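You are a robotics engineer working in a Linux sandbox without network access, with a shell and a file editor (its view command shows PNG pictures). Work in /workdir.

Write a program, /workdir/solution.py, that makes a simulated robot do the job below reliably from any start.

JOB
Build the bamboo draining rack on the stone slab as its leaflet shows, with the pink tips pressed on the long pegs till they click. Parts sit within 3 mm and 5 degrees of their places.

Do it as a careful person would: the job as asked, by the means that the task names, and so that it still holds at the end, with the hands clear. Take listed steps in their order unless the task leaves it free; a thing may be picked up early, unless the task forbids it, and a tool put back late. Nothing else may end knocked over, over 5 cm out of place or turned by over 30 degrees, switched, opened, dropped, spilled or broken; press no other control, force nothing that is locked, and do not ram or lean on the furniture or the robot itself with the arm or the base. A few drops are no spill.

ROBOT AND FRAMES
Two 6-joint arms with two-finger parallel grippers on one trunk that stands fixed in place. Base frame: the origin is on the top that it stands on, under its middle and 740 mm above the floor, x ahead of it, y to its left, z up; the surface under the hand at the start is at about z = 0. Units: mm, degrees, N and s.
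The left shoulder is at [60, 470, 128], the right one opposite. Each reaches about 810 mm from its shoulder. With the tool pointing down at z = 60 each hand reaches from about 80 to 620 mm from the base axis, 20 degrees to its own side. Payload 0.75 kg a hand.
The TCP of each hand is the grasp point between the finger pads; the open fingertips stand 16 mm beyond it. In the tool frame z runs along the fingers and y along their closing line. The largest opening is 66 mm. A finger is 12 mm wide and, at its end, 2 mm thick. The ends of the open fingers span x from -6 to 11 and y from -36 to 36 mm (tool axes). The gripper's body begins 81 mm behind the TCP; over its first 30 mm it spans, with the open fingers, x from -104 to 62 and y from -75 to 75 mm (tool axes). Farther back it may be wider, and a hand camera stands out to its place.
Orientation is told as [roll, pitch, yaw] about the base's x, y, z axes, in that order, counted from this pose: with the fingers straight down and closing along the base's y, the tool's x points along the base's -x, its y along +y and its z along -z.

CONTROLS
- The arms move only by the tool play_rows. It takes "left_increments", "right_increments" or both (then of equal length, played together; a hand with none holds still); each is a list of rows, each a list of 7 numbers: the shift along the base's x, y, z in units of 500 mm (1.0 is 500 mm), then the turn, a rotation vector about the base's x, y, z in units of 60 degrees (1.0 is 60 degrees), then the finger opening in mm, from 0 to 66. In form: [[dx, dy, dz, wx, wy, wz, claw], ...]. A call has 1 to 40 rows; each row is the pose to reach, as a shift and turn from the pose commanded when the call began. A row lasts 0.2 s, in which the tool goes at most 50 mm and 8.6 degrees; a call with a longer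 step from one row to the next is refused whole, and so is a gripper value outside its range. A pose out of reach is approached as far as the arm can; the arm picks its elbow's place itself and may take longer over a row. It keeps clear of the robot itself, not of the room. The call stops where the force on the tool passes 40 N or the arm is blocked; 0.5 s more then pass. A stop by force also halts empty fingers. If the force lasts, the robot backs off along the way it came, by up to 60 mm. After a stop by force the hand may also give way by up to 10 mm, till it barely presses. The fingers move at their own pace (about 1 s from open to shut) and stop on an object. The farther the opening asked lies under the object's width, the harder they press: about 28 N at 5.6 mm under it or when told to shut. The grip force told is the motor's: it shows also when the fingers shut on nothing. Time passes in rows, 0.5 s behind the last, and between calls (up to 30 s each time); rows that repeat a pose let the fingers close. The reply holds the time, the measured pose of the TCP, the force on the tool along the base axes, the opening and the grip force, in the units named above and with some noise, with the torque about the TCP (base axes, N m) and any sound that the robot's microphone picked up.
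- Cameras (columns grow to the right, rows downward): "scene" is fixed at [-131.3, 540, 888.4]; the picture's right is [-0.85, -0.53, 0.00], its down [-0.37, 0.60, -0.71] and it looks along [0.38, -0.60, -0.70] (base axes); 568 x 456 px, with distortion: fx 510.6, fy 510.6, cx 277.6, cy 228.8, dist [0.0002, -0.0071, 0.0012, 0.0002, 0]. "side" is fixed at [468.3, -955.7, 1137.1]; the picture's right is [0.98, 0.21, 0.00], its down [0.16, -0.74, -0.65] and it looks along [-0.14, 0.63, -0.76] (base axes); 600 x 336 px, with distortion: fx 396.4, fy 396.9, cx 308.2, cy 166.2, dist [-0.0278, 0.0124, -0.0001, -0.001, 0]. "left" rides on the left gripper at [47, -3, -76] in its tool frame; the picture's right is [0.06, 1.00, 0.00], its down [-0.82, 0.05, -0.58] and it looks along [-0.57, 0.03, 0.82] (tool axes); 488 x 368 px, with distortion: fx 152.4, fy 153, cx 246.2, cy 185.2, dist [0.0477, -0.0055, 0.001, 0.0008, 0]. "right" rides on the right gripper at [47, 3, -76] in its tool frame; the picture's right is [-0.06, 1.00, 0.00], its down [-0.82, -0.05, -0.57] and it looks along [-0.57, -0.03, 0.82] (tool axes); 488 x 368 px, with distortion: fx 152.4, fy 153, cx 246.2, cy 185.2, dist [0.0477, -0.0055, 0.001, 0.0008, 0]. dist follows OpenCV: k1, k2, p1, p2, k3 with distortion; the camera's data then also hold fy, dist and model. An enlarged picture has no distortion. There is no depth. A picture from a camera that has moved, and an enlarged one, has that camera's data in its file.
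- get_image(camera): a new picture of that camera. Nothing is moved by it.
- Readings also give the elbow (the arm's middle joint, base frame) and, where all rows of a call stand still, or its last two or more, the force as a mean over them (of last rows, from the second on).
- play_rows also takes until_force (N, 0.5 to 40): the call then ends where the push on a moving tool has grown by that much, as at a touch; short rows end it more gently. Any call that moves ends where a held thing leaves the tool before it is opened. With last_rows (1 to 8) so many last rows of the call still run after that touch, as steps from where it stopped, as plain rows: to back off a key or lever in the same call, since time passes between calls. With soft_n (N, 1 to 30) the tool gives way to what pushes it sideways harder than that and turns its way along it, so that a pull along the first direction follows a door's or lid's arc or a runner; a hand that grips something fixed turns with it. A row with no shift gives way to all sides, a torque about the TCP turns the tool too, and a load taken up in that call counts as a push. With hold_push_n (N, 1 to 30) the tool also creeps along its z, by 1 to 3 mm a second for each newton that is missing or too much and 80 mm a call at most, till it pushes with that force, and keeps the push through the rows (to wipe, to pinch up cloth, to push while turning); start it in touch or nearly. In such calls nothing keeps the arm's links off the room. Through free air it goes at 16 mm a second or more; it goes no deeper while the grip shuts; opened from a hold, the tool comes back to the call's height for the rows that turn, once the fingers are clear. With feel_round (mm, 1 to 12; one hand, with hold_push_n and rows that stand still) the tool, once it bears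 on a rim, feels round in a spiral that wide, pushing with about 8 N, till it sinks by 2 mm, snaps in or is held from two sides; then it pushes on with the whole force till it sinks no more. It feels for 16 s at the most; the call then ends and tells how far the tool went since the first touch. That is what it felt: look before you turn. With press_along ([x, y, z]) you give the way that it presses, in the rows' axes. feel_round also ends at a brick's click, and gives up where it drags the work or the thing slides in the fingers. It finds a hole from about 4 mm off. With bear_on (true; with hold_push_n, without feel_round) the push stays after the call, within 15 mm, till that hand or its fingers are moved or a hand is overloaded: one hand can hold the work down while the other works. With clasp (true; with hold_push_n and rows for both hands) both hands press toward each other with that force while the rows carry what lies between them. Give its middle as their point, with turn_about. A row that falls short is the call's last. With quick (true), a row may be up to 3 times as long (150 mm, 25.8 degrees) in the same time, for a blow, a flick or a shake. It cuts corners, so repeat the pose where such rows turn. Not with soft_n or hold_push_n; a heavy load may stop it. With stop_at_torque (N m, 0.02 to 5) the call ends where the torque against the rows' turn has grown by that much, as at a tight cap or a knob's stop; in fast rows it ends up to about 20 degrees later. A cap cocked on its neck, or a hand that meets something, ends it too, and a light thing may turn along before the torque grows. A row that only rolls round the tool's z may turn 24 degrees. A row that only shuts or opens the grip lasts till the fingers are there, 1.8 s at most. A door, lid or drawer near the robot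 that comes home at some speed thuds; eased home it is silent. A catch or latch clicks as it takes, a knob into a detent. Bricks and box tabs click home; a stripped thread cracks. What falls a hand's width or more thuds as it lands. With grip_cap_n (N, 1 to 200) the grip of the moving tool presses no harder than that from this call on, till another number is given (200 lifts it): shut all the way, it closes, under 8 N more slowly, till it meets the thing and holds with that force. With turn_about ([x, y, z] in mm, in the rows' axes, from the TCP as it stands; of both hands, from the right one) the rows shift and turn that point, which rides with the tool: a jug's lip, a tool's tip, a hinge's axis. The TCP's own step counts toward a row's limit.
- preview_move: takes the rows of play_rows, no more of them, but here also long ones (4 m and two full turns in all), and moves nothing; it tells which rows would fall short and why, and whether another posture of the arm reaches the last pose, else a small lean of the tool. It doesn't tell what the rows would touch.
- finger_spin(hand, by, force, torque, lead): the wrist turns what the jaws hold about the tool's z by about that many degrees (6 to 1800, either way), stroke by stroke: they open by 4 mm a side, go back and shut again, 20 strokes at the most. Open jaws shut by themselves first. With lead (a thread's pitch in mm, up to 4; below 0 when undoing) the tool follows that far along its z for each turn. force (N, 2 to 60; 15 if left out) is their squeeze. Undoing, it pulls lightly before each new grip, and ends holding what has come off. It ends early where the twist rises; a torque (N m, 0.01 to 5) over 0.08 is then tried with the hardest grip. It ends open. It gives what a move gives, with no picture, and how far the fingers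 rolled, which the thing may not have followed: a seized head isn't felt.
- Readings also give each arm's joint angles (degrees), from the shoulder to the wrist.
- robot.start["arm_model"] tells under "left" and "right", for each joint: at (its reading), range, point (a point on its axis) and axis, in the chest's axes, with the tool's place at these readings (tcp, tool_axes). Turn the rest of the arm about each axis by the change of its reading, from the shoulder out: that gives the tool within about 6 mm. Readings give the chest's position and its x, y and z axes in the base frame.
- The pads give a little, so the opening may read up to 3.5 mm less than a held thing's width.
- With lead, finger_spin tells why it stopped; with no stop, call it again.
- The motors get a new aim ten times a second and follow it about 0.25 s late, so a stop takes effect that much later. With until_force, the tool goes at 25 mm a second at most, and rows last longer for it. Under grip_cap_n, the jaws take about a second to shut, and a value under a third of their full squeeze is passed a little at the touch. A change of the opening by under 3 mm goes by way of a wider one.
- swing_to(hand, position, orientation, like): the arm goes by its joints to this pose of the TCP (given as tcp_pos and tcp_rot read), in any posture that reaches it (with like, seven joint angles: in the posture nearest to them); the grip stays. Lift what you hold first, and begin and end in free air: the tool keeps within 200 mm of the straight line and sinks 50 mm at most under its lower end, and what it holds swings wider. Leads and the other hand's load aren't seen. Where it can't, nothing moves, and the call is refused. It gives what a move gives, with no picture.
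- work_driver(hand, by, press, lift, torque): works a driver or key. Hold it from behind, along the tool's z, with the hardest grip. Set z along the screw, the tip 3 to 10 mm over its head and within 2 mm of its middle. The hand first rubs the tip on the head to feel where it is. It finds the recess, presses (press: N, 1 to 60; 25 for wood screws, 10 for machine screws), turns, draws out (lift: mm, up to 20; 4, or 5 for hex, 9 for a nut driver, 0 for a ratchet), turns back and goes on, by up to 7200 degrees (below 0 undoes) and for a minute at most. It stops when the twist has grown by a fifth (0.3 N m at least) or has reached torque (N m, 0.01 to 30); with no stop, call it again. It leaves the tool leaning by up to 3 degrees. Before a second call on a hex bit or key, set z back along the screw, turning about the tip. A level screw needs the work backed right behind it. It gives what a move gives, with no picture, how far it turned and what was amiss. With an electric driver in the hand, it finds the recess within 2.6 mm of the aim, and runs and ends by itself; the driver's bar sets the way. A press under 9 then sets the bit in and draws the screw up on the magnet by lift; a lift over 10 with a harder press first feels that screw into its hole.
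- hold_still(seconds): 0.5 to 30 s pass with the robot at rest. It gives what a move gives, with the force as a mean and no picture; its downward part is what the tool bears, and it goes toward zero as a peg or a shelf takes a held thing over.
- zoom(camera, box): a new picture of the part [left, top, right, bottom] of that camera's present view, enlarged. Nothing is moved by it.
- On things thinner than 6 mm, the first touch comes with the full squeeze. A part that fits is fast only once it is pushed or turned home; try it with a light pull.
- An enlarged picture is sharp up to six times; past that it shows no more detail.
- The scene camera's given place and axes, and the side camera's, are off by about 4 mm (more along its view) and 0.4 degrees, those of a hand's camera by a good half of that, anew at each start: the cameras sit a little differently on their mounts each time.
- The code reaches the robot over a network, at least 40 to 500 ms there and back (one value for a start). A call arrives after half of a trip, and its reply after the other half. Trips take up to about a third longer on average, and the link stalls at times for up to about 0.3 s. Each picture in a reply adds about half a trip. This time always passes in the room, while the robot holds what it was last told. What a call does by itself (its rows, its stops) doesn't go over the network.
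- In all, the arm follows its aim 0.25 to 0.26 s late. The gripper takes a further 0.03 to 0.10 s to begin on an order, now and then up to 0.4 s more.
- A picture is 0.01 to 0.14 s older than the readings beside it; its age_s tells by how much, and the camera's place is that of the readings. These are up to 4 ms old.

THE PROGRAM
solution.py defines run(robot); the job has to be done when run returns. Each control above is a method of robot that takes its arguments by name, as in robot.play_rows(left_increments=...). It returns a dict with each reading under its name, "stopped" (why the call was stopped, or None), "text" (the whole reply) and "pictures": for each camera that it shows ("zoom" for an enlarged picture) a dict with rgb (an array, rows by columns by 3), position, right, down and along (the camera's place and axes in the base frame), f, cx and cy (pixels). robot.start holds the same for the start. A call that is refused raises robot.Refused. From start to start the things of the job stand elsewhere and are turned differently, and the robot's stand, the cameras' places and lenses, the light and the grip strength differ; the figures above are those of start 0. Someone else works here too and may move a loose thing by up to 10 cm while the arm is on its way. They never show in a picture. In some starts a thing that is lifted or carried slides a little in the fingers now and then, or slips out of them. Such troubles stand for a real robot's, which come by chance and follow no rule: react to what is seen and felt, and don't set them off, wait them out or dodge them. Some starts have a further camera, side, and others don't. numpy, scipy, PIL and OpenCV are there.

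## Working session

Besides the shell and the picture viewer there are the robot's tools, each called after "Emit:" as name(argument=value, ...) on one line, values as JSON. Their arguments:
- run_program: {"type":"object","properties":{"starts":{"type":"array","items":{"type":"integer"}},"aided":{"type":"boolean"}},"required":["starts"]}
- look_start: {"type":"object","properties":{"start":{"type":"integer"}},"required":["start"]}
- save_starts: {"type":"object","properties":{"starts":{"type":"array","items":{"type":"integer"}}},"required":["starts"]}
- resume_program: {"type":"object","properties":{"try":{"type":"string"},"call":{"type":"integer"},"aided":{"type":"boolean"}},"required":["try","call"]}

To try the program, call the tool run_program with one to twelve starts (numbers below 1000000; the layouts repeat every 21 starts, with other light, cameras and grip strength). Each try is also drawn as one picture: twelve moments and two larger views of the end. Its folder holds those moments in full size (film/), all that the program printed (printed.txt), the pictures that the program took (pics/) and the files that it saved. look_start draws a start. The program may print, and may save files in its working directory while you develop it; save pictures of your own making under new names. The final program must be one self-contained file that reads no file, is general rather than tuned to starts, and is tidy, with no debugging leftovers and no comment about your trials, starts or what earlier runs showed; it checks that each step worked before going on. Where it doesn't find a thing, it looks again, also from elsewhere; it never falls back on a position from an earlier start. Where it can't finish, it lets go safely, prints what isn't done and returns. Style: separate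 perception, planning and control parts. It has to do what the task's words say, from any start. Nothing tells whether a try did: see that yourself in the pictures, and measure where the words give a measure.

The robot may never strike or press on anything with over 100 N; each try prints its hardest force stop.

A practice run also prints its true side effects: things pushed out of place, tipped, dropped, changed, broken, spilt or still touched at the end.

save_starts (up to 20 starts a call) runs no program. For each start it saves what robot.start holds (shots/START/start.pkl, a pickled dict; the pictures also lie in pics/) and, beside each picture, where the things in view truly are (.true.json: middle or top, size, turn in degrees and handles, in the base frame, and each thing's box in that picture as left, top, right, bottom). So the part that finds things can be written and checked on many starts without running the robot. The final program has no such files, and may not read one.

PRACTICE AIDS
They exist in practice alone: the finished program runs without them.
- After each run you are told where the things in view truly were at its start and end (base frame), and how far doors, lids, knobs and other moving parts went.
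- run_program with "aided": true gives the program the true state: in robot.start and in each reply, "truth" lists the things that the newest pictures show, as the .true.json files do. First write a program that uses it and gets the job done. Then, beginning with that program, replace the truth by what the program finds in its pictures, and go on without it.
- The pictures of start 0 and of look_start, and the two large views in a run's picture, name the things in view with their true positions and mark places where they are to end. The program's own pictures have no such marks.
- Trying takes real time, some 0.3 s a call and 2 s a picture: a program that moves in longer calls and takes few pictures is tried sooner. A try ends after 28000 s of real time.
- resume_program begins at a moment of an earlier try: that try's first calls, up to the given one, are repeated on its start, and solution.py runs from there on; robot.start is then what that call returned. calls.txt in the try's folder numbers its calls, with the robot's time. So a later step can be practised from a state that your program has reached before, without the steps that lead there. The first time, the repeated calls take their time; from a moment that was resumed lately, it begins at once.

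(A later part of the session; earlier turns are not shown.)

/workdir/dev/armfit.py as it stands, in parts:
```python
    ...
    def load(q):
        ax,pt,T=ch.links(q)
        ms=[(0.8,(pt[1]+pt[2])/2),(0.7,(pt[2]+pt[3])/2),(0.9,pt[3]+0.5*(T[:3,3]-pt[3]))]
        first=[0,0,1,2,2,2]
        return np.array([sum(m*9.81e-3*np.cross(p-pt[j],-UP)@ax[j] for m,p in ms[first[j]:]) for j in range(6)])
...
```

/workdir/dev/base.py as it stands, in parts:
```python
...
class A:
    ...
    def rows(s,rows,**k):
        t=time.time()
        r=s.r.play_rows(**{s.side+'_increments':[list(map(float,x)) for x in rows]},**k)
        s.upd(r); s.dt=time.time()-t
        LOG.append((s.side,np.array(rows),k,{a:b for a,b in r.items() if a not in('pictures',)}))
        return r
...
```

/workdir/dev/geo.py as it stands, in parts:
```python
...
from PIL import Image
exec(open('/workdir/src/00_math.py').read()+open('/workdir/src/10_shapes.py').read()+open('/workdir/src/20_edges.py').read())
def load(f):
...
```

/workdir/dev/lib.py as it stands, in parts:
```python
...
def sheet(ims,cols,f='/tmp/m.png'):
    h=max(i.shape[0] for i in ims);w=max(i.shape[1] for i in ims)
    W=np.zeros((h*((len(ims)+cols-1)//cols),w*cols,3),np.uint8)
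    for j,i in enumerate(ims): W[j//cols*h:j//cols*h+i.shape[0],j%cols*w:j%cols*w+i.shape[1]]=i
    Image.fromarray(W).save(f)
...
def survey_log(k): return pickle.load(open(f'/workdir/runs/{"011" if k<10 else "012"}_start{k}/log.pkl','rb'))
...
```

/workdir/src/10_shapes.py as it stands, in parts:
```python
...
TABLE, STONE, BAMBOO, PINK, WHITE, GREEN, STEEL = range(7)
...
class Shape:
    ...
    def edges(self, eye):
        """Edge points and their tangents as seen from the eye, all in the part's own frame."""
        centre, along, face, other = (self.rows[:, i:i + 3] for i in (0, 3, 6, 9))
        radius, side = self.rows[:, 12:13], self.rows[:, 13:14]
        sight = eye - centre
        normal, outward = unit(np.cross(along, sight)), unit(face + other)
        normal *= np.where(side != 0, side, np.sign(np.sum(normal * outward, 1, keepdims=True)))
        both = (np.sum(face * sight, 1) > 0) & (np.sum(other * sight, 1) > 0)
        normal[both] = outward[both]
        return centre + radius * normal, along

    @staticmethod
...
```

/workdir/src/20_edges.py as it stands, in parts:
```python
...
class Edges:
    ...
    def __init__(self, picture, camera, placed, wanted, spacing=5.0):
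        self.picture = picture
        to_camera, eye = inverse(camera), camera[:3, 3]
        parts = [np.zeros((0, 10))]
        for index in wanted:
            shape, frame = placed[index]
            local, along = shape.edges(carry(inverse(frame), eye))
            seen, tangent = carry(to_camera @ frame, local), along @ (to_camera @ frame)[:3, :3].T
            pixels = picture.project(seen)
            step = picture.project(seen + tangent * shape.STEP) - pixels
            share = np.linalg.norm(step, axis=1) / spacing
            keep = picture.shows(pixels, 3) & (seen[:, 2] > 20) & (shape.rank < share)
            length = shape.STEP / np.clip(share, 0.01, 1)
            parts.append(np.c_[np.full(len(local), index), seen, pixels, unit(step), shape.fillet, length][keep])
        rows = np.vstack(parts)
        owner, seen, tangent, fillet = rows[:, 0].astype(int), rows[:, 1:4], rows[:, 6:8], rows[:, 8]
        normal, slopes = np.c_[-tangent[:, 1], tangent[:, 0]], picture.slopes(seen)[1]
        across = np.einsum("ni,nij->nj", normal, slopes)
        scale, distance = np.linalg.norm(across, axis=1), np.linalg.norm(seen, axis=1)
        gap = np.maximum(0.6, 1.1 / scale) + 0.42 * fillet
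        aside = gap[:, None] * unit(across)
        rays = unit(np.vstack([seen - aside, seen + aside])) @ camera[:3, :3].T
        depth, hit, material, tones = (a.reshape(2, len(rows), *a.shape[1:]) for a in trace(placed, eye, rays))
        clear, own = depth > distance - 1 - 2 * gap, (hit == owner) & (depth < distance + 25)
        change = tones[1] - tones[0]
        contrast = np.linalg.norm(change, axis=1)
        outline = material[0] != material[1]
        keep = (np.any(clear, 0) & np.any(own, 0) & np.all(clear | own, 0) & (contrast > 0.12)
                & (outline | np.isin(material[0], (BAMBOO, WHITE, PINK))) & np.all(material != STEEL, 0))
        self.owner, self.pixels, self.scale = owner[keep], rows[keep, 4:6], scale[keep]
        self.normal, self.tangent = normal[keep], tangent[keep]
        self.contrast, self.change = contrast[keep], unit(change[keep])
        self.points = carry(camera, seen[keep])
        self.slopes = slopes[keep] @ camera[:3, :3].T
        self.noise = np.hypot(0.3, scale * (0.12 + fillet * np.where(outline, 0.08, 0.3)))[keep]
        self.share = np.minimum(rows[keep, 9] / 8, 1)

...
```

```bash
cd /workdir; cat src/40_belief.py src/50_eyes.py src/70_arm.py
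```

```text
# ======================================================================== perception: the filter

class Node:
    """Something with an uncertain pose on its parent, or in the base frame if it has none."""

    size = 6

    def __init__(self, value, parent=None):
        self.value, self.parent, self.span = value, parent, None

    def pose(self):
        return self.value if self.parent is None else self.parent.pose() @ self.value

    def shifted(self, value, change):
        return value @ from_twist(change)

    def jacobian(self, count):
        result = np.zeros((6, count)) if self.parent is None else self.parent.jacobian(count)
        result[:, self.span] = adjoint(self.pose())
        return result


class Thing(Node):
    def __init__(self, kind, value, parent=None):
        super().__init__(value, parent)
        self.kind, self.shape = kind, SHAPES[kind]
        self.built = False


class Linkage(Node):
    """An arm's true tool pose from its read one, by the errors of its stand, its joints' zeros and their sag."""

    size = 15
    SIGMA = np.r_[spread(1.0, 0.15), np.array([0.4, 0.8, 0.8, 1.5, 1.5, 2.5, 0.06, 0.15, 0.25]) * DEG]

    def __init__(self, chain, read):
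        super().__init__(np.r_[np.zeros(14), 0.45 * DEG])
        self.chain = chain
        self.follow(read)

    def follow(self, read):
        self.q = self.chain.joints(read)
        self.effect = self.effect_at(self.q)

    def effect_at(self, q):
        return np.c_[np.eye(6), np.diag(self.chain.weights(q))[:, (1, 2, 4)]]

    def stand(self):
        foot = pose(self.chain.shoulder)
        return foot @ from_twist(self.value[:6]) @ inverse(foot)

    def pose(self):
        return self.stand() @ self.chain.tool(self.q + self.effect @ self.value[6:])

    def joints_for(self, tool):
        """The joint readings at which the tool truly has this pose."""
        q = self.chain.joints(inverse(self.stand()) @ tool)
        return q - self.effect_at(q) @ self.value[6:]

    def shifted(self, value, change):
        return value + change

    def jacobian(self, count):
        result = np.zeros((6, count))
        result[:, self.span] = np.c_[adjoint(pose(self.chain.shoulder)), self.chain.twists(self.q) @ self.effect]
        return result


class Belief:
    """All uncertain poses with their joint covariance, corrected by the edges seen in pictures."""

    def __init__(self):
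        self.nodes, self.things, self.cov = [], [], np.zeros((0, 0))
        self.random = np.random.default_rng(0)

    def add(self, node, sigma):
        start = len(self.cov)
        node.span = slice(start, start + node.size)
        self.cov = np.pad(self.cov, (0, node.size))
        self.cov[node.span, node.span] = np.diag(np.square(sigma))
        self.nodes.append(node)
        if isinstance(node, Thing):
            self.things.append(node)
        return node

    def remove(self, thing):
        keep = np.r_[:thing.span.start, thing.span.stop:len(self.cov)]
        self.cov = self.cov[np.ix_(keep, keep)]
        self.nodes.remove(thing)
        self.things.remove(thing)
        for node in self.nodes:
            if node.span.start > thing.span.start:
                node.span = slice(node.span.start - thing.size, node.span.stop - thing.size)

    def loosen(self, node, sigma, about=None):
        """Adds doubt to a pose; sigma is in the node's own axes or in those of the frame `about`."""
        change = np.eye(6) if about is None else adjoint(inverse(node.pose()) @ about)
        self.cov[node.span, node.span] += change @ np.diag(np.square(sigma)) @ change.T

    def fade(self, node, share, sigma):
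        """Lets a small, changing error keep only a share of its value and take up new doubt."""
        node.value = from_twist(share * to_twist(node.value))
        self.cov[node.span, :] *= share
        self.cov[:, node.span] *= share
        self.loosen(node, np.sqrt(1 - share ** 2) * sigma)

    def put(self, node, parent, value, sigma, about=None):
        """Gives a node a new parent and pose, and forgets what was known of the old one."""
        node.parent, node.value = parent, value
        self.cov[node.span, :] = self.cov[:, node.span] = 0
        self.loosen(node, sigma, about)

    def doubt(self, node, other, frame):
        """Standard deviations of one node's pose against another's, in the axes of a frame."""
        rows = adjoint(inverse(frame)) @ (node.jacobian(len(self.cov)) - other.jacobian(len(self.cov)))
        return np.sqrt(np.abs(np.diag(rows @ self.cov @ rows.T)))

    def snapshot(self):
        return [(node, node.parent, node.value) for node in self.nodes], self.cov.copy()

    def restore(self, snapshot):
        for node, parent, value in snapshot[0]:
            node.parent, node.value = parent, value
        self.cov = snapshot[1].copy()

    def shift(self, snapshot, change):
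        for node, _, value in snapshot[0]:
            node.value = node.shifted(value, change[node.span])

    def measure(self, rows, misses, sigma):
        """A linear measurement: rows times the change of the state should equal the misses."""
        gain = self.cov @ rows.T @ np.linalg.inv(rows @ self.cov @ rows.T + np.diag(np.square(sigma)))
        self.shift(self.snapshot(), gain @ misses)
        self.cov = self.cov - gain @ rows @ self.cov

    def edges(self, picture, camera, wanted):
        placed = [(thing.shape, thing.pose()) for thing in self.things]
        indices = [self.things.index(thing) for thing in wanted]
        edges = Edges(picture, camera.pose(), placed, indices)
        slot = np.zeros(len(placed), int)
        slot[indices] = np.arange(len(indices))
        edges.slot = slot[edges.owner]
        return edges

    def relative(self, camera, wanted, edges):
        """Rows for the things' motions against the camera, and the pixels' motions by those."""
        count = len(self.cov)
        links = np.vstack([thing.jacobian(count) for thing in wanted]) - np.tile(camera.jacobian(count), (len(wanted), 1))
        motion = np.zeros((len(edges), 2, len(wanted), 6))
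        motion[np.arange(len(edges)), :, edges.slot] = edges.motion()
        return links, motion.reshape(len(edges), 2, -1)

    def coarse(self, edges, links, motion):
        """Searches the likely range of the state for the change that lays the edges on the picture's."""
        rows = self.random.permutation(len(edges))[:260]
        moves = motion[rows].reshape(2 * len(rows), -1) @ links
        gain = self.cov @ moves.T
        power, modes = np.linalg.eigh(moves @ gain)
        reach = np.sqrt(np.maximum(power[::-1][:8], 1e-9) / len(rows))
        count = max(1, np.count_nonzero(reach > 1.2))
        modes, reach = modes[:, ::-1][:, :count], reach[:count]
        moves = (modes * reach * np.sqrt(len(rows))).astype(np.float32)
        normal = edges.normal[rows]
        weight = 1 / (0.15 + np.mean((normal @ normal.T) ** 8, 1))
        trials = self.random.normal(size=(int(np.clip(12 * reach[0] * reach[min(1, count - 1)], 200, 1500)), count)) * 1.3
        trials[0] = 0
        widths = np.geomspace(max(reach[0] / 3, 2), 1.2, 6)
        for width in widths:
            pixels = edges.pixels[rows].astype(np.float32) + (trials.astype(np.float32) @ moves.T).reshape(len(trials), -1, 2)
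            score = edges.nearness(rows, pixels, width) @ weight / weight.sum() - 0.004 * np.sum(trials ** 2, 1)
            best = trials[np.argsort(-score)[:20]]
            jitter = self.random.normal(size=(260, count)) * np.minimum(0.7 * width / reach, 0.7)
            trials = np.vstack([best, np.repeat(best, 13, 0) + jitter * self.random.uniform(0.3, 1.3, (260, 1))])
        return gain @ (modes @ (best[0] / (reach * np.sqrt(len(rows)))))

    def fit(self, picture, camera, wanted):
        """Corrects the state by one picture; returns the last edges and which of them were met."""
        prior, change, window = self.snapshot(), np.zeros(len(self.cov)), None
        for stage in range(4):
            edges = self.edges(picture, camera, wanted)
            if len(edges) < 6:
                self.restore(prior)
                return edges, np.zeros(len(edges), bool)
            links, motion = self.relative(camera, wanted, edges)
            rows = np.einsum("ni,nij->nj", edges.normal, motion)
            gain = self.cov @ links.T
            inner = links @ gain
            doubt = np.sqrt(np.abs(np.sum(rows @ inner * rows, 1)))
            if stage == 0 and np.percentile(doubt, 80) > 2.5:
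                change = self.coarse(edges, links, motion)
                self.shift(prior, change)
                continue
            window = 4.0 if window is None else 1.5
            offsets, strengths = edges.search(3 * window)
            base = rows @ (links @ change)
            moved, index = np.zeros(len(edges)), np.arange(len(edges))
            for step in range(4):
                gate = np.hypot(np.minimum(doubt, window * 0.55 ** step), 1.8 * edges.noise)
                merit = strengths / (1 + ((offsets - moved[:, None]) / gate[:, None]) ** 2) ** 2
                pick = merit.argmax(1)
                miss = offsets[index, pick]
                weight = merit[index, pick] / 0.8 * edges.share / (edges.noise ** 2 + 0.1 * gate ** 2)
                information = rows.T @ (rows * weight[:, None])
                solver = np.linalg.inv(np.eye(len(inner)) + information @ inner)
                change = gain @ (solver @ (rows.T @ (weight * (miss + base))))
                moved = rows @ (links @ change) - base
            self.shift(prior, change)
            if window < 2 and np.percentile(np.abs(moved), 90) < 0.8:
                break
        self.cov = self.cov - gain @ solver @ information @ gain.T
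        self.cov = (self.cov + self.cov.T) / 2
        met = np.any((strengths > 0) & (np.abs(offsets - moved[:, None]) < 0.4 + 2.2 * edges.noise[:, None]), 1)
        return edges, met

    @staticmethod
    def support(edges, met, slot):
        """The share of a thing's edges that were met, in the worst direction of the picture."""
        own = edges.slot == slot
        normal = edges.normal[own]
        whole = normal.T @ normal + 2 * np.eye(2)
        part = normal[met[own]].T @ normal[met[own]] + 2 * np.mean(met[own]) * np.eye(2)
        return float(np.min(np.linalg.eigvals(np.linalg.solve(whole, part)).real))

    def observe(self, picture, camera, wanted):
        """Fits a picture, leaving out things that aren't where believed; returns each one's support."""
        prior, result = self.snapshot(), {}
        while wanted:
            edges, met = self.fit(picture, camera, wanted)
            counts = np.bincount(edges.slot, minlength=len(wanted))
            found = {thing: self.support(edges, met, i) for i, thing in enumerate(wanted) if counts[i] >= 8}
            result.update(found)
            amiss = [thing for thing, value in found.items() if value < 0.3]
            if found and not amiss:
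                break
            self.restore(prior)
            wanted = [thing for thing in found if thing not in amiss]
        return result

# ======================================================================== perception: cameras

# A finger's outline as its hand's camera sees it, in tool axes, with y counted from the pad.
FINGER = np.array([(-27.3, 7.2, -56.7), (-1.1, -0.25, 14.6), (9.1, -0.1, 15.15), (19.4, 28.8, -42.2),
                   (24.5, 31.5, -42.5), (23.5, 32.5, -49), (21.3, 32, -54.6), (19, 28, -59.7), (5, 52, -75),
                   (-18, 52, -84), (-18, 6, -75)])
FINGERTIP_X, FINGERTIP_Z, WIDE_OPEN = 4.0, 15.2, 66.0


def finger_outline(opening, side):
    return FINGER * (1, side, 1) + (0, side * opening / 2, 0)


class Eye:
    """A camera that stands fixed in the room."""

    def __init__(self, robot, belief, name, parent=None):
        self.robot, self.belief, self.name = robot, belief, name
        self.wide = Picture(robot.start["pictures"][name])
        self.node = self.mount(parent)

    def mount(self, parent):
        return self.belief.add(Node(self.wide.told), spread((3, 3, 6), 0.4))

    def pixels(self, points):
        seen = carry(inverse(self.node.pose()), points)
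        return self.wide.project(seen[seen[:, 2] > 10])

    def box_round(self, points, most):
        """The part of the view that holds the points, enlarged by no more than `most`; None for all of it."""
        pixels, size = self.pixels(points), self.wide.size
        if not len(pixels):
            return None
        low, high = np.clip(pixels.min(0) - 6, 0, size), np.clip(pixels.max(0) + 6, 0, size)
        half = size / 2 * max(np.max((high - low) / size), 1 / most)
        if half[0] > 0.42 * size[0]:
            return None
        middle = np.clip((low + high) / 2, half, size - half)
        return [int(round(v)) for v in np.r_[middle - half, middle + half]]

    def shot(self, box=None):
        if box is None:
            return Picture(self.robot.get_image(camera=self.name)["pictures"][self.name])
        return Picture(self.robot.zoom(camera=self.name, box=box)["pictures"]["zoom"])

    def observe(self, picture, things):
        return self.belief.observe(picture, self.node, list(things))


class HandEye(Eye):
    """The camera on a gripper, with the filter's nodes for that arm's true pose."""

    SLACK = spread(0.35, 0.08)

    def __init__(self, robot, belief, name, chain, read):
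        self.linkage = belief.add(Linkage(chain, read), Linkage.SIGMA)
        self.hand = belief.add(Node(np.eye(4), self.linkage), self.SLACK)
        self.read, self.opening, self.readings = read, robot.start[name + "_grip_width"], 1
        super().__init__(robot, belief, name, self.hand)

    def mount(self, parent):
        self.told = inverse(self.read) @ self.wide.told
        return self.belief.add(Node(self.told, parent), spread((1.3, 1.3, 3.5), 0.3))

    def follow(self, read, opening):
        """Takes a new reading; the farther the hand went, the more its unmodelled error has changed."""
        way = np.linalg.norm(to_twist(inverse(self.read) @ read) * (1, 1, 1, 150, 150, 150))
        self.belief.fade(self.hand, np.exp(-way / 150), self.SLACK)
        self.read, self.opening = read, opening
        self.linkage.follow(read)

    def shot(self, box=None):
        picture = super().shot(box)
        self.readings += 1
        drift = to_twist(inverse(self.read @ self.told) @ picture.told)
        self.told = self.told @ from_twist(np.clip(drift, -spread(0.4, 0.15), spread(0.4, 0.15)) / self.readings)
        self.linkage.follow(picture.told @ inverse(self.told))
        self.hide_fingers(picture)
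        return picture

    def hide_fingers(self, picture):
        to_camera, steps = inverse(self.node.value), np.linspace(0, 1, 4, endpoint=False)[:, None, None]
        for side in (-1, 1):
            corners = finger_outline(self.opening, side)
            outline = (corners + steps * (np.roll(corners, -1, 0) - corners)).transpose(1, 0, 2).reshape(-1, 3)
            pixels = np.clip(picture.project(carry(to_camera, outline)), -9000, 9000)
            cv2.fillPoly(picture.hidden, [np.rint(pixels).astype(np.int32)], 1)
        picture.hidden[max(0, int(picture.centre[1] + 0.95 * picture.focal[1])):] = 1
        margin = 2 * int(1.5 + picture.focal[0] / 130) + 1
        picture.hidden = cv2.dilate(picture.hidden, np.ones((margin, margin), np.uint8))

    def fingertip_edges(self, picture, side):
        """Points on a fingertip's outline in camera axes, their pixels and outward normals."""
        corners = carry(inverse(self.node.value), finger_outline(WIDE_OPEN, side))
        points, normals = [], []
        for first, shares in enumerate((np.linspace(0.65, 0.98, 12), np.linspace(0.15, 0.85, 6), np.linspace(0.05, 0.5, 12))):
            points.append(corners[first] + shares[:, None] * (corners[first + 1] - corners[first]))
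            along = unit(np.diff(picture.project(points[-1][[0, -1]]), axis=0))[0]
            normals.append(np.tile(side * np.array([along[1], -along[0]]), (len(shares), 1)))
        return np.vstack(points), np.vstack(normals)

    def calibrate(self):
        """Corrects the camera's mount by the outlines of the wide open fingertips; True if they were made out."""
        corners = np.vstack([finger_outline(WIDE_OPEN, side)[1:3] for side in (-1, 1)])
        picture = self.shot(self.box_round(carry(self.hand.pose(), corners * (3, 1.4, 1)), 3))
        level, rows, misses = picture.tones[..., 0].copy(), [], []
        shifts = np.mgrid[-22:23, -22:23].reshape(2, -1).T
        across = np.arange(-3, 3.1, 0.25)
        for side in (-1, 1):
            points, normals = self.fingertip_edges(picture, side)
            pixels, slopes = picture.slopes(points)
            outer, inner = (Picture.sample(level, pixels + shifts[:, None] + s * normals) for s in (1.5, -1.5))
            shift = shifts[np.argmax(np.minimum(outer - inner, 0.3).sum(1))]
            line = (pixels + shift)[:, None] + across[:, None] * normals[:, None]
            rise = np.diff(Picture.sample(picture.smooth.mean(2), line), axis=1)
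            weight = np.maximum(rise, 0) ** 2 + 1e-9
            clear = (rise.sum(1) > 35) & np.all((pixels + shift > 4) & (pixels + shift < picture.size - 5), 1)
            if min(part.sum() for part in np.split(clear, (12, 18))) < 3:
                return False
            slope = np.einsum("ni,nij->nj", normals, slopes)
            rows.append(-np.c_[slope, np.cross(points, slope)][clear])
            misses.append((normals @ shift + weight @ (across[1:] - 0.125) / weight.sum(1))[clear])
        rows, misses = np.vstack(rows), np.concatenate(misses)
        rest = misses - rows @ np.linalg.lstsq(rows, misses, rcond=None)[0]
        if np.percentile(np.abs(rest), 80) > 0.6:
            return False
        full = np.zeros((len(rows), len(self.belief.cov)))
        full[:, self.node.span] = rows
        self.belief.measure(full, misses, np.hypot(1.5, 5 * rest))
        return True


# ======================================================================== control: one arm

FRICTION = np.array([0.27, 0.7, -0.6, 0.7, 0.3, 0.45]) * DEG
ROW_SHIFT, ROW_TURN, MOST_ROWS = 45.0, 8.0 * DEG, 40


class Trouble(Exception):
    """A step didn't work out."""


def reading(reply, side):
    rotation = Rotation.from_euler("xyz", reply[side + "_tcp_rot"], degrees=True).as_matrix()
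    return pose(reply[side + "_tcp_pos"], rotation @ TOOL_DOWN)


def shaking(count, first, last):
    """Joint offsets that swing to and fro across the friction band, so that the joints follow their aim."""
    return (np.linspace(first, last, count) * (-1.0) ** np.arange(count))[:, None] * FRICTION


class Arm:
    """Drives one soft arm to true poses."""

    def __init__(self, robot, belief, side):
        self.robot, self.side = robot, side
        self.chain = Chain(robot.start["arm_model"][side], np.array(robot.start["chest position"]))
        self.command = reading(robot.start, side)
        self.eye = HandEye(robot, belief, side, self.chain, self.command)
        self.hand, self.linkage = self.eye.hand, self.eye.linkage
        self.reply, self.grip, self.held = robot.start, WIDE_OPEN, None
        self.lag = np.zeros(6)

    def tool(self):
        return self.hand.pose()

    def width(self):
        return self.reply[self.side + "_grip_width"]

    def force(self):
        return np.array(self.reply.get(self.side + "_mean force", self.reply[self.side + "_wrist_force"]))

    def joints_for(self, tool):
        return self.linkage.joints_for(tool @ inverse(self.hand.value))

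    def play(self, joints, **options):
        """Commands these joint readings, one a row, with further rows between those that lie far apart."""
        commands, last = [], self.chain.joints(self.command)
        for q in np.asarray(joints) + self.lag:
            step = to_twist(inverse(self.chain.tool(last)) @ self.chain.tool(q))
            count = int(max(np.linalg.norm(step[:3]) / ROW_SHIFT, np.linalg.norm(step[3:]) / ROW_TURN) * 1.05) + 1
            commands += [self.chain.tool(last + (q - last) * (i + 1) / count) for i in range(count)]
            last = q
        for start in range(0, len(commands), MOST_ROWS):
            batch = commands[start:start + MOST_ROWS]
            rows = [np.r_[(c[:3, 3] - self.command[:3, 3]) / 500, turn_of(c[:3, :3] @ self.command[:3, :3].T) / (60 * DEG),
                          self.grip].tolist() for c in batch]
            self.reply = self.robot.play_rows(**{self.side + "_increments": rows}, **options)
            self.command = batch[-1]
            self.eye.follow(reading(self.reply, self.side), self.width())
            if self.reply["stopped"]:
                self.command = self.chain.tool(self.linkage.q + self.lag)
                raise Trouble(f"the {self.side} arm was stopped: {self.reply['stopped']}")

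    def aim(self):
        return self.chain.joints(self.command) - self.lag

    def follow(self, tools, settle=False):
        """Goes through true poses; to settle, it shakes the friction out at the last and learns the sag there."""
        joints = np.array([self.joints_for(tool) for tool in tools])
        if settle:
            joints = np.vstack([joints, joints[-1] + shaking(10, 2.4, 0.9), joints[-1]])
        self.play(joints)
        if settle:
            self.lag = self.lag + np.clip(joints[-1] - self.linkage.q, -1.5 * DEG, 1.5 * DEG)

        self.grip = float(opening)
        self.play([self.aim()] * 3)
```

```bash
cd /workdir; cat dev/lib.py dev/dbg.py dev/x3.py dev/x5.py dev/mk.sh dev/ov.py dev/mont.py; ls shots; ls runs/011_start0; nproc; free -g
```

```text
import os; os.environ['OMP_NUM_THREADS']='1'; os.environ['OPENBLAS_NUM_THREADS']='1'
import sys,json,glob,pickle,time,numpy as np,cv2
from PIL import Image
for _f in sorted(glob.glob('/workdir/src/*.py')): exec(compile(open(_f).read(),_f,'exec'))
np.set_printoptions(precision=2,suppress=True,linewidth=170)
def rd(r,side): return pose(r[side+'_tcp_pos'],Rotation.from_euler('xyz',r[side+'_tcp_rot'],degrees=True).as_matrix()@TOOL_DOWN)
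def sheet(ims,cols,f='/tmp/m.png'):
    h=max(i.shape[0] for i in ims);w=max(i.shape[1] for i in ims)
    W=np.zeros((h*((len(ims)+cols-1)//cols),w*cols,3),np.uint8)
    for j,i in enumerate(ims): W[j//cols*h:j//cols*h+i.shape[0],j%cols*w:j%cols*w+i.shape[1]]=i
    Image.fromarray(W).save(f)
def plot(series,f='/tmp/m.png',w=1500,h=150):
    ims=[]
    for name,ys in series:
        ys=[np.asarray(y,float) for y in ys]; lo=min(np.nanmin(y) for y in ys); hi=max(np.nanmax(y) for y in ys)+1e-9
        im=np.full((h,w,3),255,np.uint8); cv2.rectangle(im,(0,0),(w-1,h-1),(0,0,0))
        Y=lambda v:int(h-8-(v-lo)/(hi-lo)*(h-16))
        if lo<0<hi: cv2.line(im,(0,Y(0)),(w,Y(0)),(200,200,200))
        for y,c in zip(ys,[(0,0,255),(255,0,0),(0,160,0),(200,0,200),(0,170,170),(120,120,0)]):
            pts=[(int(10+i*(w-20)/max(1,len(y)-1)),Y(v)) for i,v in enumerate(y) if np.isfinite(v)]
            for a,b in zip(pts,pts[1:]): cv2.line(im,a,b,c,1,cv2.LINE_AA)
            for a in pts: cv2.circle(im,a,2,c,-1)
        cv2.putText(im,f'{name} [{lo:.2f},{hi:.2f}]',(4,14),0,.5,(0,0,0)); ims.append(im)
    sheet(ims,1,f)
def truth(k):
    th={}
    for f in glob.glob(f'/workdir/shots/{k}/pics/*.true.json'):
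        for t in json.load(open(f))['things']: th[(t['name'],tuple(t['centre']))]=t
    return truth_of(th.values())
def truth_of(things):
    out=[];pegs=[]
    for t in things:
        n=t['name'];c=t['centre'];y=t['yaw']*DEG
        kind={'drip slab':'slab','notched rail':'rail','cross bar':'bar','cup plate':'plate','chopstick cup':'cup'}.get(n,n)
        if kind not in SHAPES: continue
        if kind in('bar','plate'): y+=np.pi/2
        out.append([kind,flat(c[0],c[1],t['foot_top_z'][0],y)])
        if 'peg' in kind: pegs.append((c[0],c[1],y))
    if len(pegs)==8:
        m=np.mean(pegs,0); out.append(['holder',flat(m[0],m[1],0,m[2]+np.pi/2)])
    return out
def overlay(belief,picture,camera,wanted=None,k=1.5,text=''):
    im=cv2.resize(picture.rgb,None,fx=k,fy=k,interpolation=cv2.INTER_CUBIC)
    m=cv2.resize(picture.hidden,None,fx=k,fy=k,interpolation=cv2.INTER_NEAREST)>0
    im[m,2]=np.minimum(im[m,2].astype(int)+60,255)
    e=belief.edges(picture,camera,wanted or belief.things)
    if len(e):
        off,st=e.search(4); met=np.any((st>0)&(np.abs(off)<.4+2.2*e.noise[:,None]),1)
        for px,ok in zip(e.pixels,met): cv2.circle(im,tuple((((px+.5)*k-.5)*16).astype(int)),16,(0,255,0) if ok else (255,0,0),-1,cv2.LINE_AA,4)
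    cv2.putText(im,text,(4,im.shape[0]-8),0,.5,(255,255,0))
    return im
def survey_log(k): return pickle.load(open(f'/workdir/runs/{"011" if k<10 else "012"}_start{k}/log.pkl','rb'))
class Replay:
    def __init__(s,start,log): s.start=start; s.log=log; s.i=0
    def next(s): s.i+=1; return s.log[s.i-1][2]
    def get_image(s,**k): return s.next()
    def zoom(s,**k): return s.next()
def replay(k,each):
    S,log=survey_log(k); rob=Replay(S,log); B=Belief(); arms={s:Arm(rob,B,s) for s in('right','left')}; cal=[]
    while rob.i<len(log):
        n,kw,r=log[rob.i]
        if n=='play_rows':
            side=list(kw)[0].split('_')[0]; rob.i+=1; arms[side].eye.follow(reading(r,side),r[side+'_grip_width'])
        elif n=='zoom': cal.append(arms[kw['camera']].eye.calibrate())
        else: a=arms[kw['camera']]; each(B,a,a.eye.shot())
    return B,arms,cal

import pickle,os,time
np.set_printoptions(precision=2,suppress=True,linewidth=170)
_LOG=open('log.txt','w',buffering=1); _N=[0]
def log(*a): print(*a,file=_LOG)
def tw(T): return to_twist(T)/spread(1,1)
def truth_of(things):
    out=[];pegs=[]
    for t in things:
        n=t['name'];c=t['centre'];y=t['yaw']*DEG
        kind={'drip slab':'slab','notched rail':'rail','cross bar':'bar','cup plate':'plate','chopstick cup':'cup'}.get(n,n)
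        if kind not in SHAPES: continue
        if kind in('bar','plate'): y+=np.pi/2
        out.append([kind,flat(c[0],c[1],t['foot_top_z'][0],y)])
        if 'peg' in kind: pegs.append((c[0],c[1],y))
    if len(pegs)==8:
        m=np.mean(pegs,0); out.append(['holder',flat(m[0],m[1],0,m[2]+np.pi/2)])
    return out
_obs=Eye.observe
def _observe(self,picture,things,*a,**k):
    things=list(things); t=time.process_time(); r=_obs(self,picture,things,*a,**k); t=time.process_time()-t
    _N[0]+=1; k=1.3
    im=cv2.resize(picture.rgb,None,fx=k,fy=k,interpolation=cv2.INTER_CUBIC)
    m=cv2.resize(picture.hidden,None,fx=k,fy=k,interpolation=cv2.INTER_NEAREST)>0
    im[m,2]=np.minimum(im[m,2].astype(int)+60,255)
    e=self.belief.edges(picture,self.node,things) if things else []
    if len(e):
        off,st=e.search(4); met=np.any((st>0)&(np.abs(off)<.4+2.2*e.noise[:,None]),1)
        for px,ok in zip(e.pixels,met): cv2.circle(im,tuple((((px+.5)*k-.5)*16).astype(int)),16,(0,255,0) if ok else (255,0,0),-1,cv2.LINE_AA,4)
    cv2.putText(im,str(_N[0]),(4,im.shape[0]-8),0,.6,(255,255,0))
    os.makedirs('ov',exist_ok=True); cv2.imwrite(f'ov/{_N[0]:03}.jpg',im[...,::-1])
    log(f'  look {_N[0]} {self.name} f{picture.focal[0]:.0f} {t:.2f}s',' '.join(f'{x.kind.replace(" ","")[:5]}:{v:.2f}' for x,v in r.items()))
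    return r
Eye.observe=_observe

def line(arm,b,step=35):
    a=arm.tool(); qa,qb=arm.joints_for(a),arm.joints_for(b)
    n=int(max(np.linalg.norm(b[:3,3]-a[:3,3])/step,np.abs(qb-qa).max()/(7*DEG)))+1
    return [pose(a[:3,3]+(b[:3,3]-a[:3,3])*s,arm.chain.tool(qa+(qb-qa)*s)[:3,:3]) for s in np.linspace(0,1,n+1)[1:-1]]+[b]
def up(T,d): return pose(UP*d)@T
def over(arm,T,z):
    a=arm.tool(); arm.follow(line(arm,up(a,max(0,z-a[2,3])))); arm.follow(line(arm,up(T,max(0,z-T[2,3])))); arm.follow(line(arm,T),True)
def corners(t,r=None):
    return carry(t.pose(),np.array(np.meshgrid(*zip(t.shape.low,t.shape.high))).reshape(3,-1).T)
def look(arm,B,at,most=3,wide=False):
    if wide: arm.eye.observe(arm.eye.shot(),B.things)
    return arm.eye.observe(arm.eye.shot(arm.eye.box_round(at,most)),B.things)
def near(T,r): return T[:3,3]+r*np.vstack([np.eye(3)[:2],-np.eye(3)[:2]])
def fine(arm,goal,tol=.5,n=4,point=np.zeros(3)):
    for i in range(n):
        arm.follow(line(arm,goal(),8),True); e=carry(arm.tool(),point)-carry(goal(),point); log('   fine',e,tw(inverse(goal())@arm.tool())[3:])
        if np.hypot(*e[:2])<tol and abs(e[2])<1: break
def pick(arm,B,t,G,op,z=150):
    arm.grip=op; H=t.shape.high[2]
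    over(arm,up(t.pose()@G,40),z); look(arm,B,near(t.pose()@pose((0,0,H)),45),wide=True)
    fine(arm,lambda:up(t.pose()@G,15),1.5,1); fine(arm,lambda:t.pose()@G,.8,3)
    before=t.pose(); arm.set_grip(0); log(' gripped',arm.width(),arm.reply[arm.side+'_grasp_force'],arm.force(),tw(inverse(before@G)@arm.tool()))
    rel=inverse(arm.tool())@before
    B.put(t,arm.hand,rel,spread([1,1,1],1.5),arm.tool()); arm.held=t
    look(arm,B,near(arm.tool()@pose((20,0,20)),35)); log(' held',tw(t.value@G))
    arm.follow(line(arm,up(arm.tool(),40),8),True); B.loosen(t,spread(.5,1),arm.tool())
    look(arm,B,near(arm.tool()@pose((20,0,20)),35),wide=True); log(' lifted',tw(t.value@G),arm.width(),arm.force())
def place(arm,B,t,base,S,depth,op,z=150,press=4):
    goal=lambda d:up(base.pose()@S,d)@inverse(t.value)
    err=lambda:tw(inverse(base.pose()@S)@t.pose())
    over(arm,goal(depth+15),z); B.loosen(t,spread(.3,.5),arm.tool()); look(arm,B,near(base.pose()@S,50),wide=True); log(' hover',err(),B.doubt(t,base,t.pose())/spread(1,1))
    fine(arm,lambda:goal(depth+3),1,1,t.value[:3,3]); look(arm,B,near(base.pose()@S,40)); log(' near',err(),B.doubt(t,base,t.pose())/spread(1,1))
    fine(arm,lambda:goal(depth+2),.4,4,t.value[:3,3])
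    for d0,d1 in((depth+2,depth-4),(depth-4,-press),(-press,-press)):
        ds=np.linspace(d0,d1,14); arm.play(np.vstack([np.array([arm.joints_for(goal(d)) for d in ds])+shaking(14,2,1.8),[arm.joints_for(goal(d1))]*3])); log(' down',d1,err(),arm.force())
    B.loosen(t,spread(.7,.7),arm.tool()); look(arm,B,near(base.pose()@S,40)); log(' seen',err())
    arm.play([arm.joints_for(arm.tool())]*2); T=t.pose(); arm.set_grip(op); arm.held=None
    B.put(t,base,inverse(base.pose())@T,spread(1.5,1.5))
    arm.follow(line(arm,up(arm.tool(),45),10),True); look(arm,B,near(base.pose()@S,50),wide=True); log(' RESULT',t.kind,err(),B.doubt(t,base,t.pose())/spread(1,1))
def grasp(x,z,yaw=0,tilt=0): return flat(x,0,z,yaw)@pose(rotation=turn((0,-tilt,0))@TOOL_DOWN)@pose((-FINGERTIP_X,0,-FINGERTIP_Z))
def run(robot):
    B=Belief(); R=Arm(robot,B,'right'); L=Arm(robot,B,'left')
    for kind,T in truth_of(robot.start['truth']): B.add(Thing(kind,T),spread([1,1,.01],[.01,.01,.7]) if 'peg' not in kind else spread([1,1,.01],[.5,.5,.01]))
    of=lambda k:[t for t in B.things if t.kind==k]; slab=of('slab')[0]
    over(R,pose((200,-220,250),TOOL_DOWN),250); log('cal',R.eye.calibrate(),tw(inverse(R.eye.told)@R.eye.node.value)); R.eye.observe(R.eye.shot(),B.things)
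    over(L,pose((250,200,220),TOOL_DOWN),250); log('cal',L.eye.calibrate(),tw(inverse(L.eye.told)@L.eye.node.value)); L.eye.observe(L.eye.shot(),B.things)
    over(L,pose((250,350,250),TOOL_DOWN),250)
    rails=sorted(of('rail'),key=lambda t:t.pose()[0,3])
    for t,y in zip(rails,(-50,50)):
        log('RAIL'); pick(R,B,t,grasp(18,6,np.pi),44); place(R,B,t,slab,flat(0,y,14),8,40)
    over(R,pose((250,-300,250),TOOL_DOWN),250)
    bars=sorted(of('bar'),key=lambda t:np.hypot(t.pose()[0,3]-300,t.pose()[1,3]-100))
    for t,x in zip(bars[:2],NOTCHES):
        log('BAR')
        if np.cos(yaw_of(t.pose())+np.pi/4)<0: t.value=t.value@flat(0,0,0,np.pi)
        pick(L,B,t,grasp(0,6),42,110); place(L,B,t,slab,flat(x,0,24,np.pi/2),14,36,110)
    over(L,pose((250,350,250),TOOL_DOWN),150)
    for t,(x,y) in zip(of('long peg'),((-135,-50),(-90,-50))):
        log('PEG'); t.value=flat(*t.pose()[:3,3],50*DEG)
        pick(R,B,t,grasp(0,95,0,20*DEG),32,200); place(R,B,t,slab,flat(x,y,22,150*DEG),22,30,220)
    print('done')

import pickle
class Rec:
    def __init__(s,r): s.r=r; s.start=r.start; s.Refused=r.Refused; s.log=[]
    def __getattr__(s,n):
        def f(**k):
            r=getattr(s.r,n)(**k); s.log.append((n,k,r)); return r
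        return f
def line(arm,b,step=35):
    a=arm.tool(); qa,qb=arm.joints_for(a),arm.joints_for(b)
    n=int(max(np.linalg.norm(b[:3,3]-a[:3,3])/step,np.abs(qb-qa).max()/(7*DEG)))+1
    return [pose(a[:3,3]+(b[:3,3]-a[:3,3])*s,arm.chain.tool(qa+(qb-qa)*s)[:3,:3]) for s in np.linspace(0,1,n+1)[1:-1]]+[b]
def run(robot):
    robot=Rec(robot); B=Belief(); R=Arm(robot,B,'right'); L=Arm(robot,B,'left')
    for arm,views in((R,((5,250,-5),(45,250,-5),(85,230,-5),(70,430,10),(52,460,12),(28,460,12),(5,430,5),(10,260,0))),(L,((-20,430,10),(-38,460,12),(-60,450,10),(-85,300,0),(-55,300,0)))):
        T=arm.tool(); T[2,3]=290; arm.follow(line(arm,T))
        for b,r,t in views:
            T=flat(*arm.chain.shoulder[:2],290,b*DEG)@pose((r,0,0),turn((0,-t*DEG,0))@TOOL_DOWN)
            arm.follow(line(arm,T)+[T]); arm.eye.shot()
            if r<=300: arm.eye.calibrate()
    pickle.dump((robot.start,robot.log),open('log.pkl','wb'))
#!/bin/bash
# mk.sh [extra files]: build solution.py from src plus experiment files
cd /workdir; cat src/*.py "$@" > solution.py; python3 -m py_compile solution.py && wc -l solution.py
import sys,cv2,numpy as np
d=sys.argv[1]; ns=[int(x) for x in sys.argv[2:]]
ims=[cv2.imread(f'/workdir/runs/{d}/ov/{n:03}.jpg') for n in ns]; cols=3 if len(ims)>4 else 2
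h=max(i.shape[0] for i in ims);w=max(i.shape[1] for i in ims)
W=np.zeros((h*((len(ims)+cols-1)//cols),w*cols,3),np.uint8)
for j,i in enumerate(ims): W[j//cols*h:j//cols*h+i.shape[0],j%cols*w:j%cols*w+i.shape[1]]=i
if W.shape[1]>1600: W=cv2.resize(W,None,fx=1600/W.shape[1],fy=1600/W.shape[1],interpolation=cv2.INTER_AREA)
cv2.imwrite('/tmp/m.png',W)
#!/usr/bin/env python3
import sys,os
from PIL import Image, ImageDraw
def mont(files,out='/tmp/m.png',cols=3,scale=1.0):
    ims=[Image.open(f).convert('RGB') for f in files]
    w=int(max(i.width for i in ims)*scale);h=int(max(i.height for i in ims)*scale)
    rows=(len(ims)+cols-1)//cols
    W=Image.new('RGB',(w*cols,h*rows))
    for j,(im,f) in enumerate(zip(ims,files)):
        im=im.resize((int(im.width*scale),int(im.height*scale)),Image.LANCZOS)
        ImageDraw.Draw(im).text((2,2),os.path.basename(f)[:-4],fill=(255,255,0))
        W.paste(im,((j%cols)*w,(j//cols)*h))
    W.save(out)
if __name__=='__main__':
    mont(sys.argv[3:],cols=int(sys.argv[1]),scale=float(sys.argv[2]))
0
1
10
11
12
13
14
15
16
17
18
19
2
3
4
5
6
7
8
9
calls.txt
film
film.png
log.pkl
pics
printed.txt
solution.py
2
               total        used        free      shared  buff/cache   available
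Mem:               3           0           3           0           0           3
Swap:              0           0           0
```

View /workdir/start0/pics/000_scene.png

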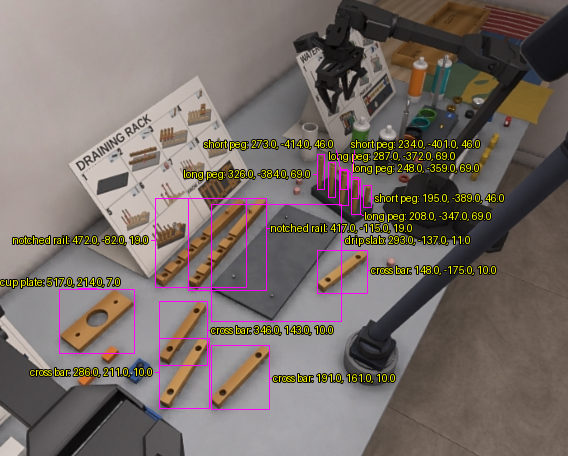

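```bash
cd /workdir; cat dev/stiff.py dev/x2.py dev/x4.py; ls runs/008_start5 runs/010_start5; python3 dev/stiff.py 2>&1 | tail -20; python3 - <<'E'
import pickle
S=pickle.load(open('/workdir/shots/0/start.pkl','rb'))
print(S.keys()); print(S['text'][:600])
S,log=pickle.load(open('/workdir/runs/011_start0/log.pkl','rb'))
print(log[0][2].keys()); print(log[0][2]['text'])
E
```

```text
exec(open('/workdir/dev/lib.py').read())
ser=[]
for k in (0,13,16):
    L=pickle.load(open(f'runs/005_start{k}/log.pkl','rb')); S=L[0][1]
    ch=Chain(S['arm_model']['right'],np.array(S['chest position']))
    C=rd(S,'right'); D=[];Tq=[]
    for e in L[1:]:
        if e[0]!='right': continue
        r=e[1][-1]; C=pose(C[:3,3]+r[:3]*500,turn(r[3:6]*60*DEG)@C[:3,:3]); T=rd(e[3],'right')
        q=ch.joints(T); D.append((ch.joints(C)-q)/DEG)
        ax,pt,_=ch.links(q); F=np.array(e[3]['right_wrist_force']);M=np.array(e[3]['right_torque'])
        Tq.append(ax@M+np.cross(ax,T[:3,3]-pt)@F/1000)
    D=np.array(D);Tq=np.array(Tq)
    for j in range(6):
        a=np.polyfit(D[:,j],Tq[:,j],1); print(k,j,'Nm/deg',a.round(3),'res',np.std(Tq[:,j]-np.polyval(a,D[:,j])).round(3),'range',np.percentile(D[:,j],[3,97]))
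        if k==0: ser.append((str(j),[D[:,j],Tq[:,j]*[1,1,.4,2,.5,5][j]]))

plot(ser)
def shot(robot,a,tag,boxes):
    for b in boxes:
        r=robot.get_image(camera=a.side)['pictures'][a.side] if b is None else robot.zoom(camera=a.side,box=b)['pictures']['zoom']
        LOG.append(('pic',tag,{x:y for x,y in a.last.items() if x!='pictures'},r))
def run(robot):
    LOG.append(('start',{k:v for k,v in robot.start.items()}))
    a=A(robot,'right'); b=A(robot,'left')
    b.go([300,380,280],[0,0,0])
    a.go([280,-200,277],[0,0,0])
    for p,r in [([300,-140,200],[0,0,0]),([300,-140,170],[0,0,90]),([300,-140,170],[0,0,-90]),([320,-80,110],[0,0,0]),([330,-80,110],[0,-30,0]),([300,-80,110],[0,20,0]),([300,-80,110],[25,0,0]),([300,-80,110],[-25,0,0]),([300,-20,110],[0,0,-90]),([300,-20,110],[0,0,90]),([330,-140,100],[0,0,0])]:
        a.go(p,r,hold=2); shot(robot,a,'pose',[None,[110,0,378,202]])
    a.go([200,-200,200],[0,0,0]); a.go([60,-200,60],[0,0,0])
    for g in (66,55,44,33,22,12,0):
        a.rel([0,0,0],grip=g,hold=4); shot(robot,a,f'grip{g}',[None,[164,110,326,232]])
    a.go([200,-300,250],[0,0,0])
    b.go([250,300,200],[0,0,0]);b.go([120,260,90],[0,0,0])
    for g in (66,44,22):
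        b.rel([0,0,0],grip=g,hold=4); shot(robot,b,f'left{g}',[None,[164,110,326,232]])
    pickle.dump(LOG,open('log.pkl','wb'))

import pickle
def run(robot):
    B=Belief(); a=Arm(robot,B,'right'); ch=a.chain
    def line(b,n):
        s0=a.command; w=turn_of(b[:3,:3]@s0[:3,:3].T)
        return [ch.joints(pose(s0[:3,3]+(b[:3,3]-s0[:3,3])*s,turn(w*s)@s0[:3,:3])) for s in np.linspace(0,1,n+1)[1:]]
    a.play(line(pose((300,-140,270),TOOL_DOWN),8))
    h=FRICTION; rng=np.random.default_rng(1); log=[]
    sq=lambda a0,a1,n,r:np.repeat(np.linspace(a0,a1,n)*(-1.)**np.arange(n),r)
    pats={'p2 2.4-.9 x10':sq(2.4,.9,10,1),'p2 1.6-.4 x12':sq(1.6,.4,12,1),'p2 2-.3 x18':sq(2,.3,18,1),
          'p4 1.3-.4 x16':sq(1.3,.4,8,2),'p3':np.linspace(1.8,.4,15)*np.sin(np.arange(15)*2*np.pi/3+.5),
          'ramp':np.array([-2,-2,-1,0,.3,.6,.8,.9,1,1,1])}
    for P in ((350,30,100),(230,-200,100)):
      T0=pose(P,turn(UP*1.)@TOOL_DOWN); a.play(line(T0,12))
      for name,pat in pats.items():
        for i in range(8):
            T=T0@from_twist(rng.uniform(-1,1,6)*spread(3,.5)); q=ch.joints(T)
            a.play([q+h*x for x in pat]+[q]); log.append((name+str(P[0]),T,reading(a.reply,'right'),a.reply['clock'],0))
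    pickle.dump((log,robot.start['arm_model'],robot.start['chest position']),open('log.pkl','wb'))
runs/008_start5:
calls.txt
film
film.png
log.pkl
pics
printed.txt
solution.py

runs/010_start5:
calls.txt
film
film.png
log.pkl
pics
printed.txt
solution.py
0 0 Nm/deg [-0.13 -0.04] res 0.196 range [-0.59  0.07]
0 1 Nm/deg [0.01 0.07] res 0.371 range [-1.11  0.21]
0 2 Nm/deg [-1.85 -0.72] res 0.63 range [-1.15  0.18]
0 3 Nm/deg [-0.08  0.05] res 0.098 range [0.29 0.78]
0 4 Nm/deg [-0.04  0.07] res 0.573 range [-0.32  0.32]
0 5 Nm/deg [-0.09 -0.03] res 0.028 range [-0.93  0.07]
13 0 Nm/deg [-0.38 -0.12] res 0.233 range [-0.75  0.03]
13 1 Nm/deg [0.02 0.1 ] res 0.346 range [-0.83  0.51]
13 2 Nm/deg [-1.54 -1.01] res 0.636 range [-1.29 -0.12]
13 3 Nm/deg [-0.04  0.02] res 0.126 range [0.35 0.81]
13 4 Nm/deg [-0.03  0.08] res 0.537 range [-0.19  0.42]
13 5 Nm/deg [-0.08 -0.05] res 0.034 range [-1.09  0.14]
16 0 Nm/deg [-0.31 -0.06] res 0.23 range [-0.57  0.18]
16 1 Nm/deg [0.04 0.07] res 0.361 range [-0.82  0.6 ]
16 2 Nm/deg [-1.59 -1.27] res 0.552 range [-1.59 -0.17]
16 3 Nm/deg [ 0.03 -0.03] res 0.12 range [0.07 0.44]
16 4 Nm/deg [0.08 0.05] res 0.516 range [-0.21  0.55]
16 5 Nm/deg [-0.09 -0.02] res 0.028 range [-0.69  0.35]
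dict_keys(['stopped', 'text', 'clock', 'left_tcp_pos', 'left_tcp_rot', 'left_wrist_force', 'left_torque', 'left_grip_width', 'left_grasp_force', 'left_joint angles', 'left_elbow', 'right_tcp_pos', 'right_tcp_rot', 'right_wrist_force', 'right_torque', 'right_grip_width', 'right_grasp_force', 'right_joint angles', 'right_elbow', 'chest position', 'chest axes', 'pictures', 'arm_model'])
clock: 0.0
left_tcp_pos: [395.9, 470.4, 269.0]
left_tcp_rot: [0.1, 1.1, -0.2]
left_wrist_force: [-0.3, -1.0, -0.1]
left_torque: [0.0, -0.01, 0.01]
left_grip_width: 65.9
left_grasp_force: 0.1
left_joint angles: [0.0, -3.3, 0.0, 86.0, -0.1, 98.4, -0.2]
left_elbow: [99.6, 470.1, 430.0]
right_tcp_pos: [305.8, -411.3, 277.1]
right_tcp_rot: [-0.3, 1.0, 0.0]
right_wrist_force: [0.6, -0.2, -0.8]
right_torque: [0.02, 0.04, -0.01]
right_grip_width: 66.3
right_grasp_force: 0.0
right_joint angles: [13.5, -18.8, 0.0, 100.1, -0.1, 99.8, 13.4]
right_elbow: [20.0, -480.6, 429.4]
chest position: [0.1, -0.0, 12
dict_keys(['stopped', 'text', 'clock', 'left_tcp_pos', 'left_tcp_rot', 'left_wrist_force', 'left_torque', 'left_grip_width', 'left_grasp_force', 'left_joint angles', 'left_elbow', 'right_tcp_pos', 'right_tcp_rot', 'right_wrist_force', 'right_torque', 'right_grip_width', 'right_grasp_force', 'right_joint angles', 'right_elbow', "right joints allow a turn about the tool's z of", 'chest position', 'chest axes', 'truth', 'pictures'])
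clock: 0.9
left_tcp_pos: [395.9, 470.5, 269.0]
left_tcp_rot: [0.1, 1.1, -0.2]
left_wrist_force: [1.1, 0.8, 1.0]
left_torque: [-0.03, -0.01, -0.03]
left_grip_width: 65.9
left_grasp_force: 0.0
left_joint angles: [0.0, -3.3, 0.0, 86.0, -0.1, 98.4, -0.2]
left_elbow: [99.6, 470.1, 430.0]
right_tcp_pos: [303.8, -411.9, 287.3]
right_tcp_rot: [-0.4, 1.0, 0.0]
right_wrist_force: [-2.7, -1.0, -2.9]
right_torque: [0.03, -0.04, 0.01]
right_grip_width: 66.3
right_grasp_force: 0.0
right_joint angles: [13.5, -18.8, 0.0, 98.0, -0.1, 101.8, 13.4]
right_elbow: [20.0, -480.6, 429.4]
right joints allow a turn about the tool's z of: [160.0, -180.0]
chest position: [0.1, -0.0, 128.0]
chest axes: [[1.0, 0.0, 0.0], [0.0, 1.0, 0.0], [0.0, 0.0, 1.0]]
```

```bash
cd /workdir; head -12 runs/009_start5/calls.txt | cut -c1-200; python3 - <<'E'
import re
p='/workdir/src/10_shapes.py'; s=open(p).read()
s=s.replace('''        """Edge points and their tangents as seen from the eye, all in the part's own frame."""''','''        """Edge points and their tangents as seen from the eye, in the part's frame, and which show both faces."""''')
s=s.replace('''        return centre + radius * normal, along
''','''        return centre + radius * normal, along, both & (np.sum(face * other, 1) < 0.99)
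''')
open(p,'w').write(s)
p='/workdir/src/20_edges.py'; s=open(p).read()
s=s.replace("np.zeros((0, 10))","np.zeros((0, 11))").replace("local, along = shape.edges","local, along, ridge = shape.edges").replace("shape.fillet, length][keep]","shape.fillet, length, ridge][keep]")
s=s.replace("""                & (outline | np.isin(material[0], (BAMBOO, WHITE, PINK))) & np.all(material != STEEL, 0))""","""                & np.where(outline, rows[:, 10] == 0, np.isin(material[0], (BAMBOO, WHITE, PINK)))
                & np.all(material != STEEL, 0))""")
open(p,'w').write(s)
E
cat > /tmp/t1.py <<'E'
exec(open('/workdir/dev/lib.py').read())
S,log=survey_log(9)
ims=[S['pictures']['scene']['rgb']]
S2,_=survey_log(3); ims.append(S2['pictures']['scene']['rgb'])
S2,_=survey_log(13); ims.append(S2['pictures']['scene']['rgb'])
S2,_=survey_log(17); ims.append(S2['pictures']['scene']['rgb'])
ims=[cv2.resize(i,None,fx=1.35,fy=1.35,interpolation=cv2.INTER_CUBIC) for i in ims]
sheet(ims,2)
E
python3 /tmp/t1.py
```

```text
1 0.9 s play_rows
2 3.4 s play_rows
3 6.5 s play_rows
4 6.7 s zoom
5 7.0 s get_image
6 8.2 s play_rows
7 10.8 s play_rows
8 13.9 s play_rows
9 14.1 s zoom
10 14.4 s get_image
11 15.6 s play_rows
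12 17.3 s play_rows
```

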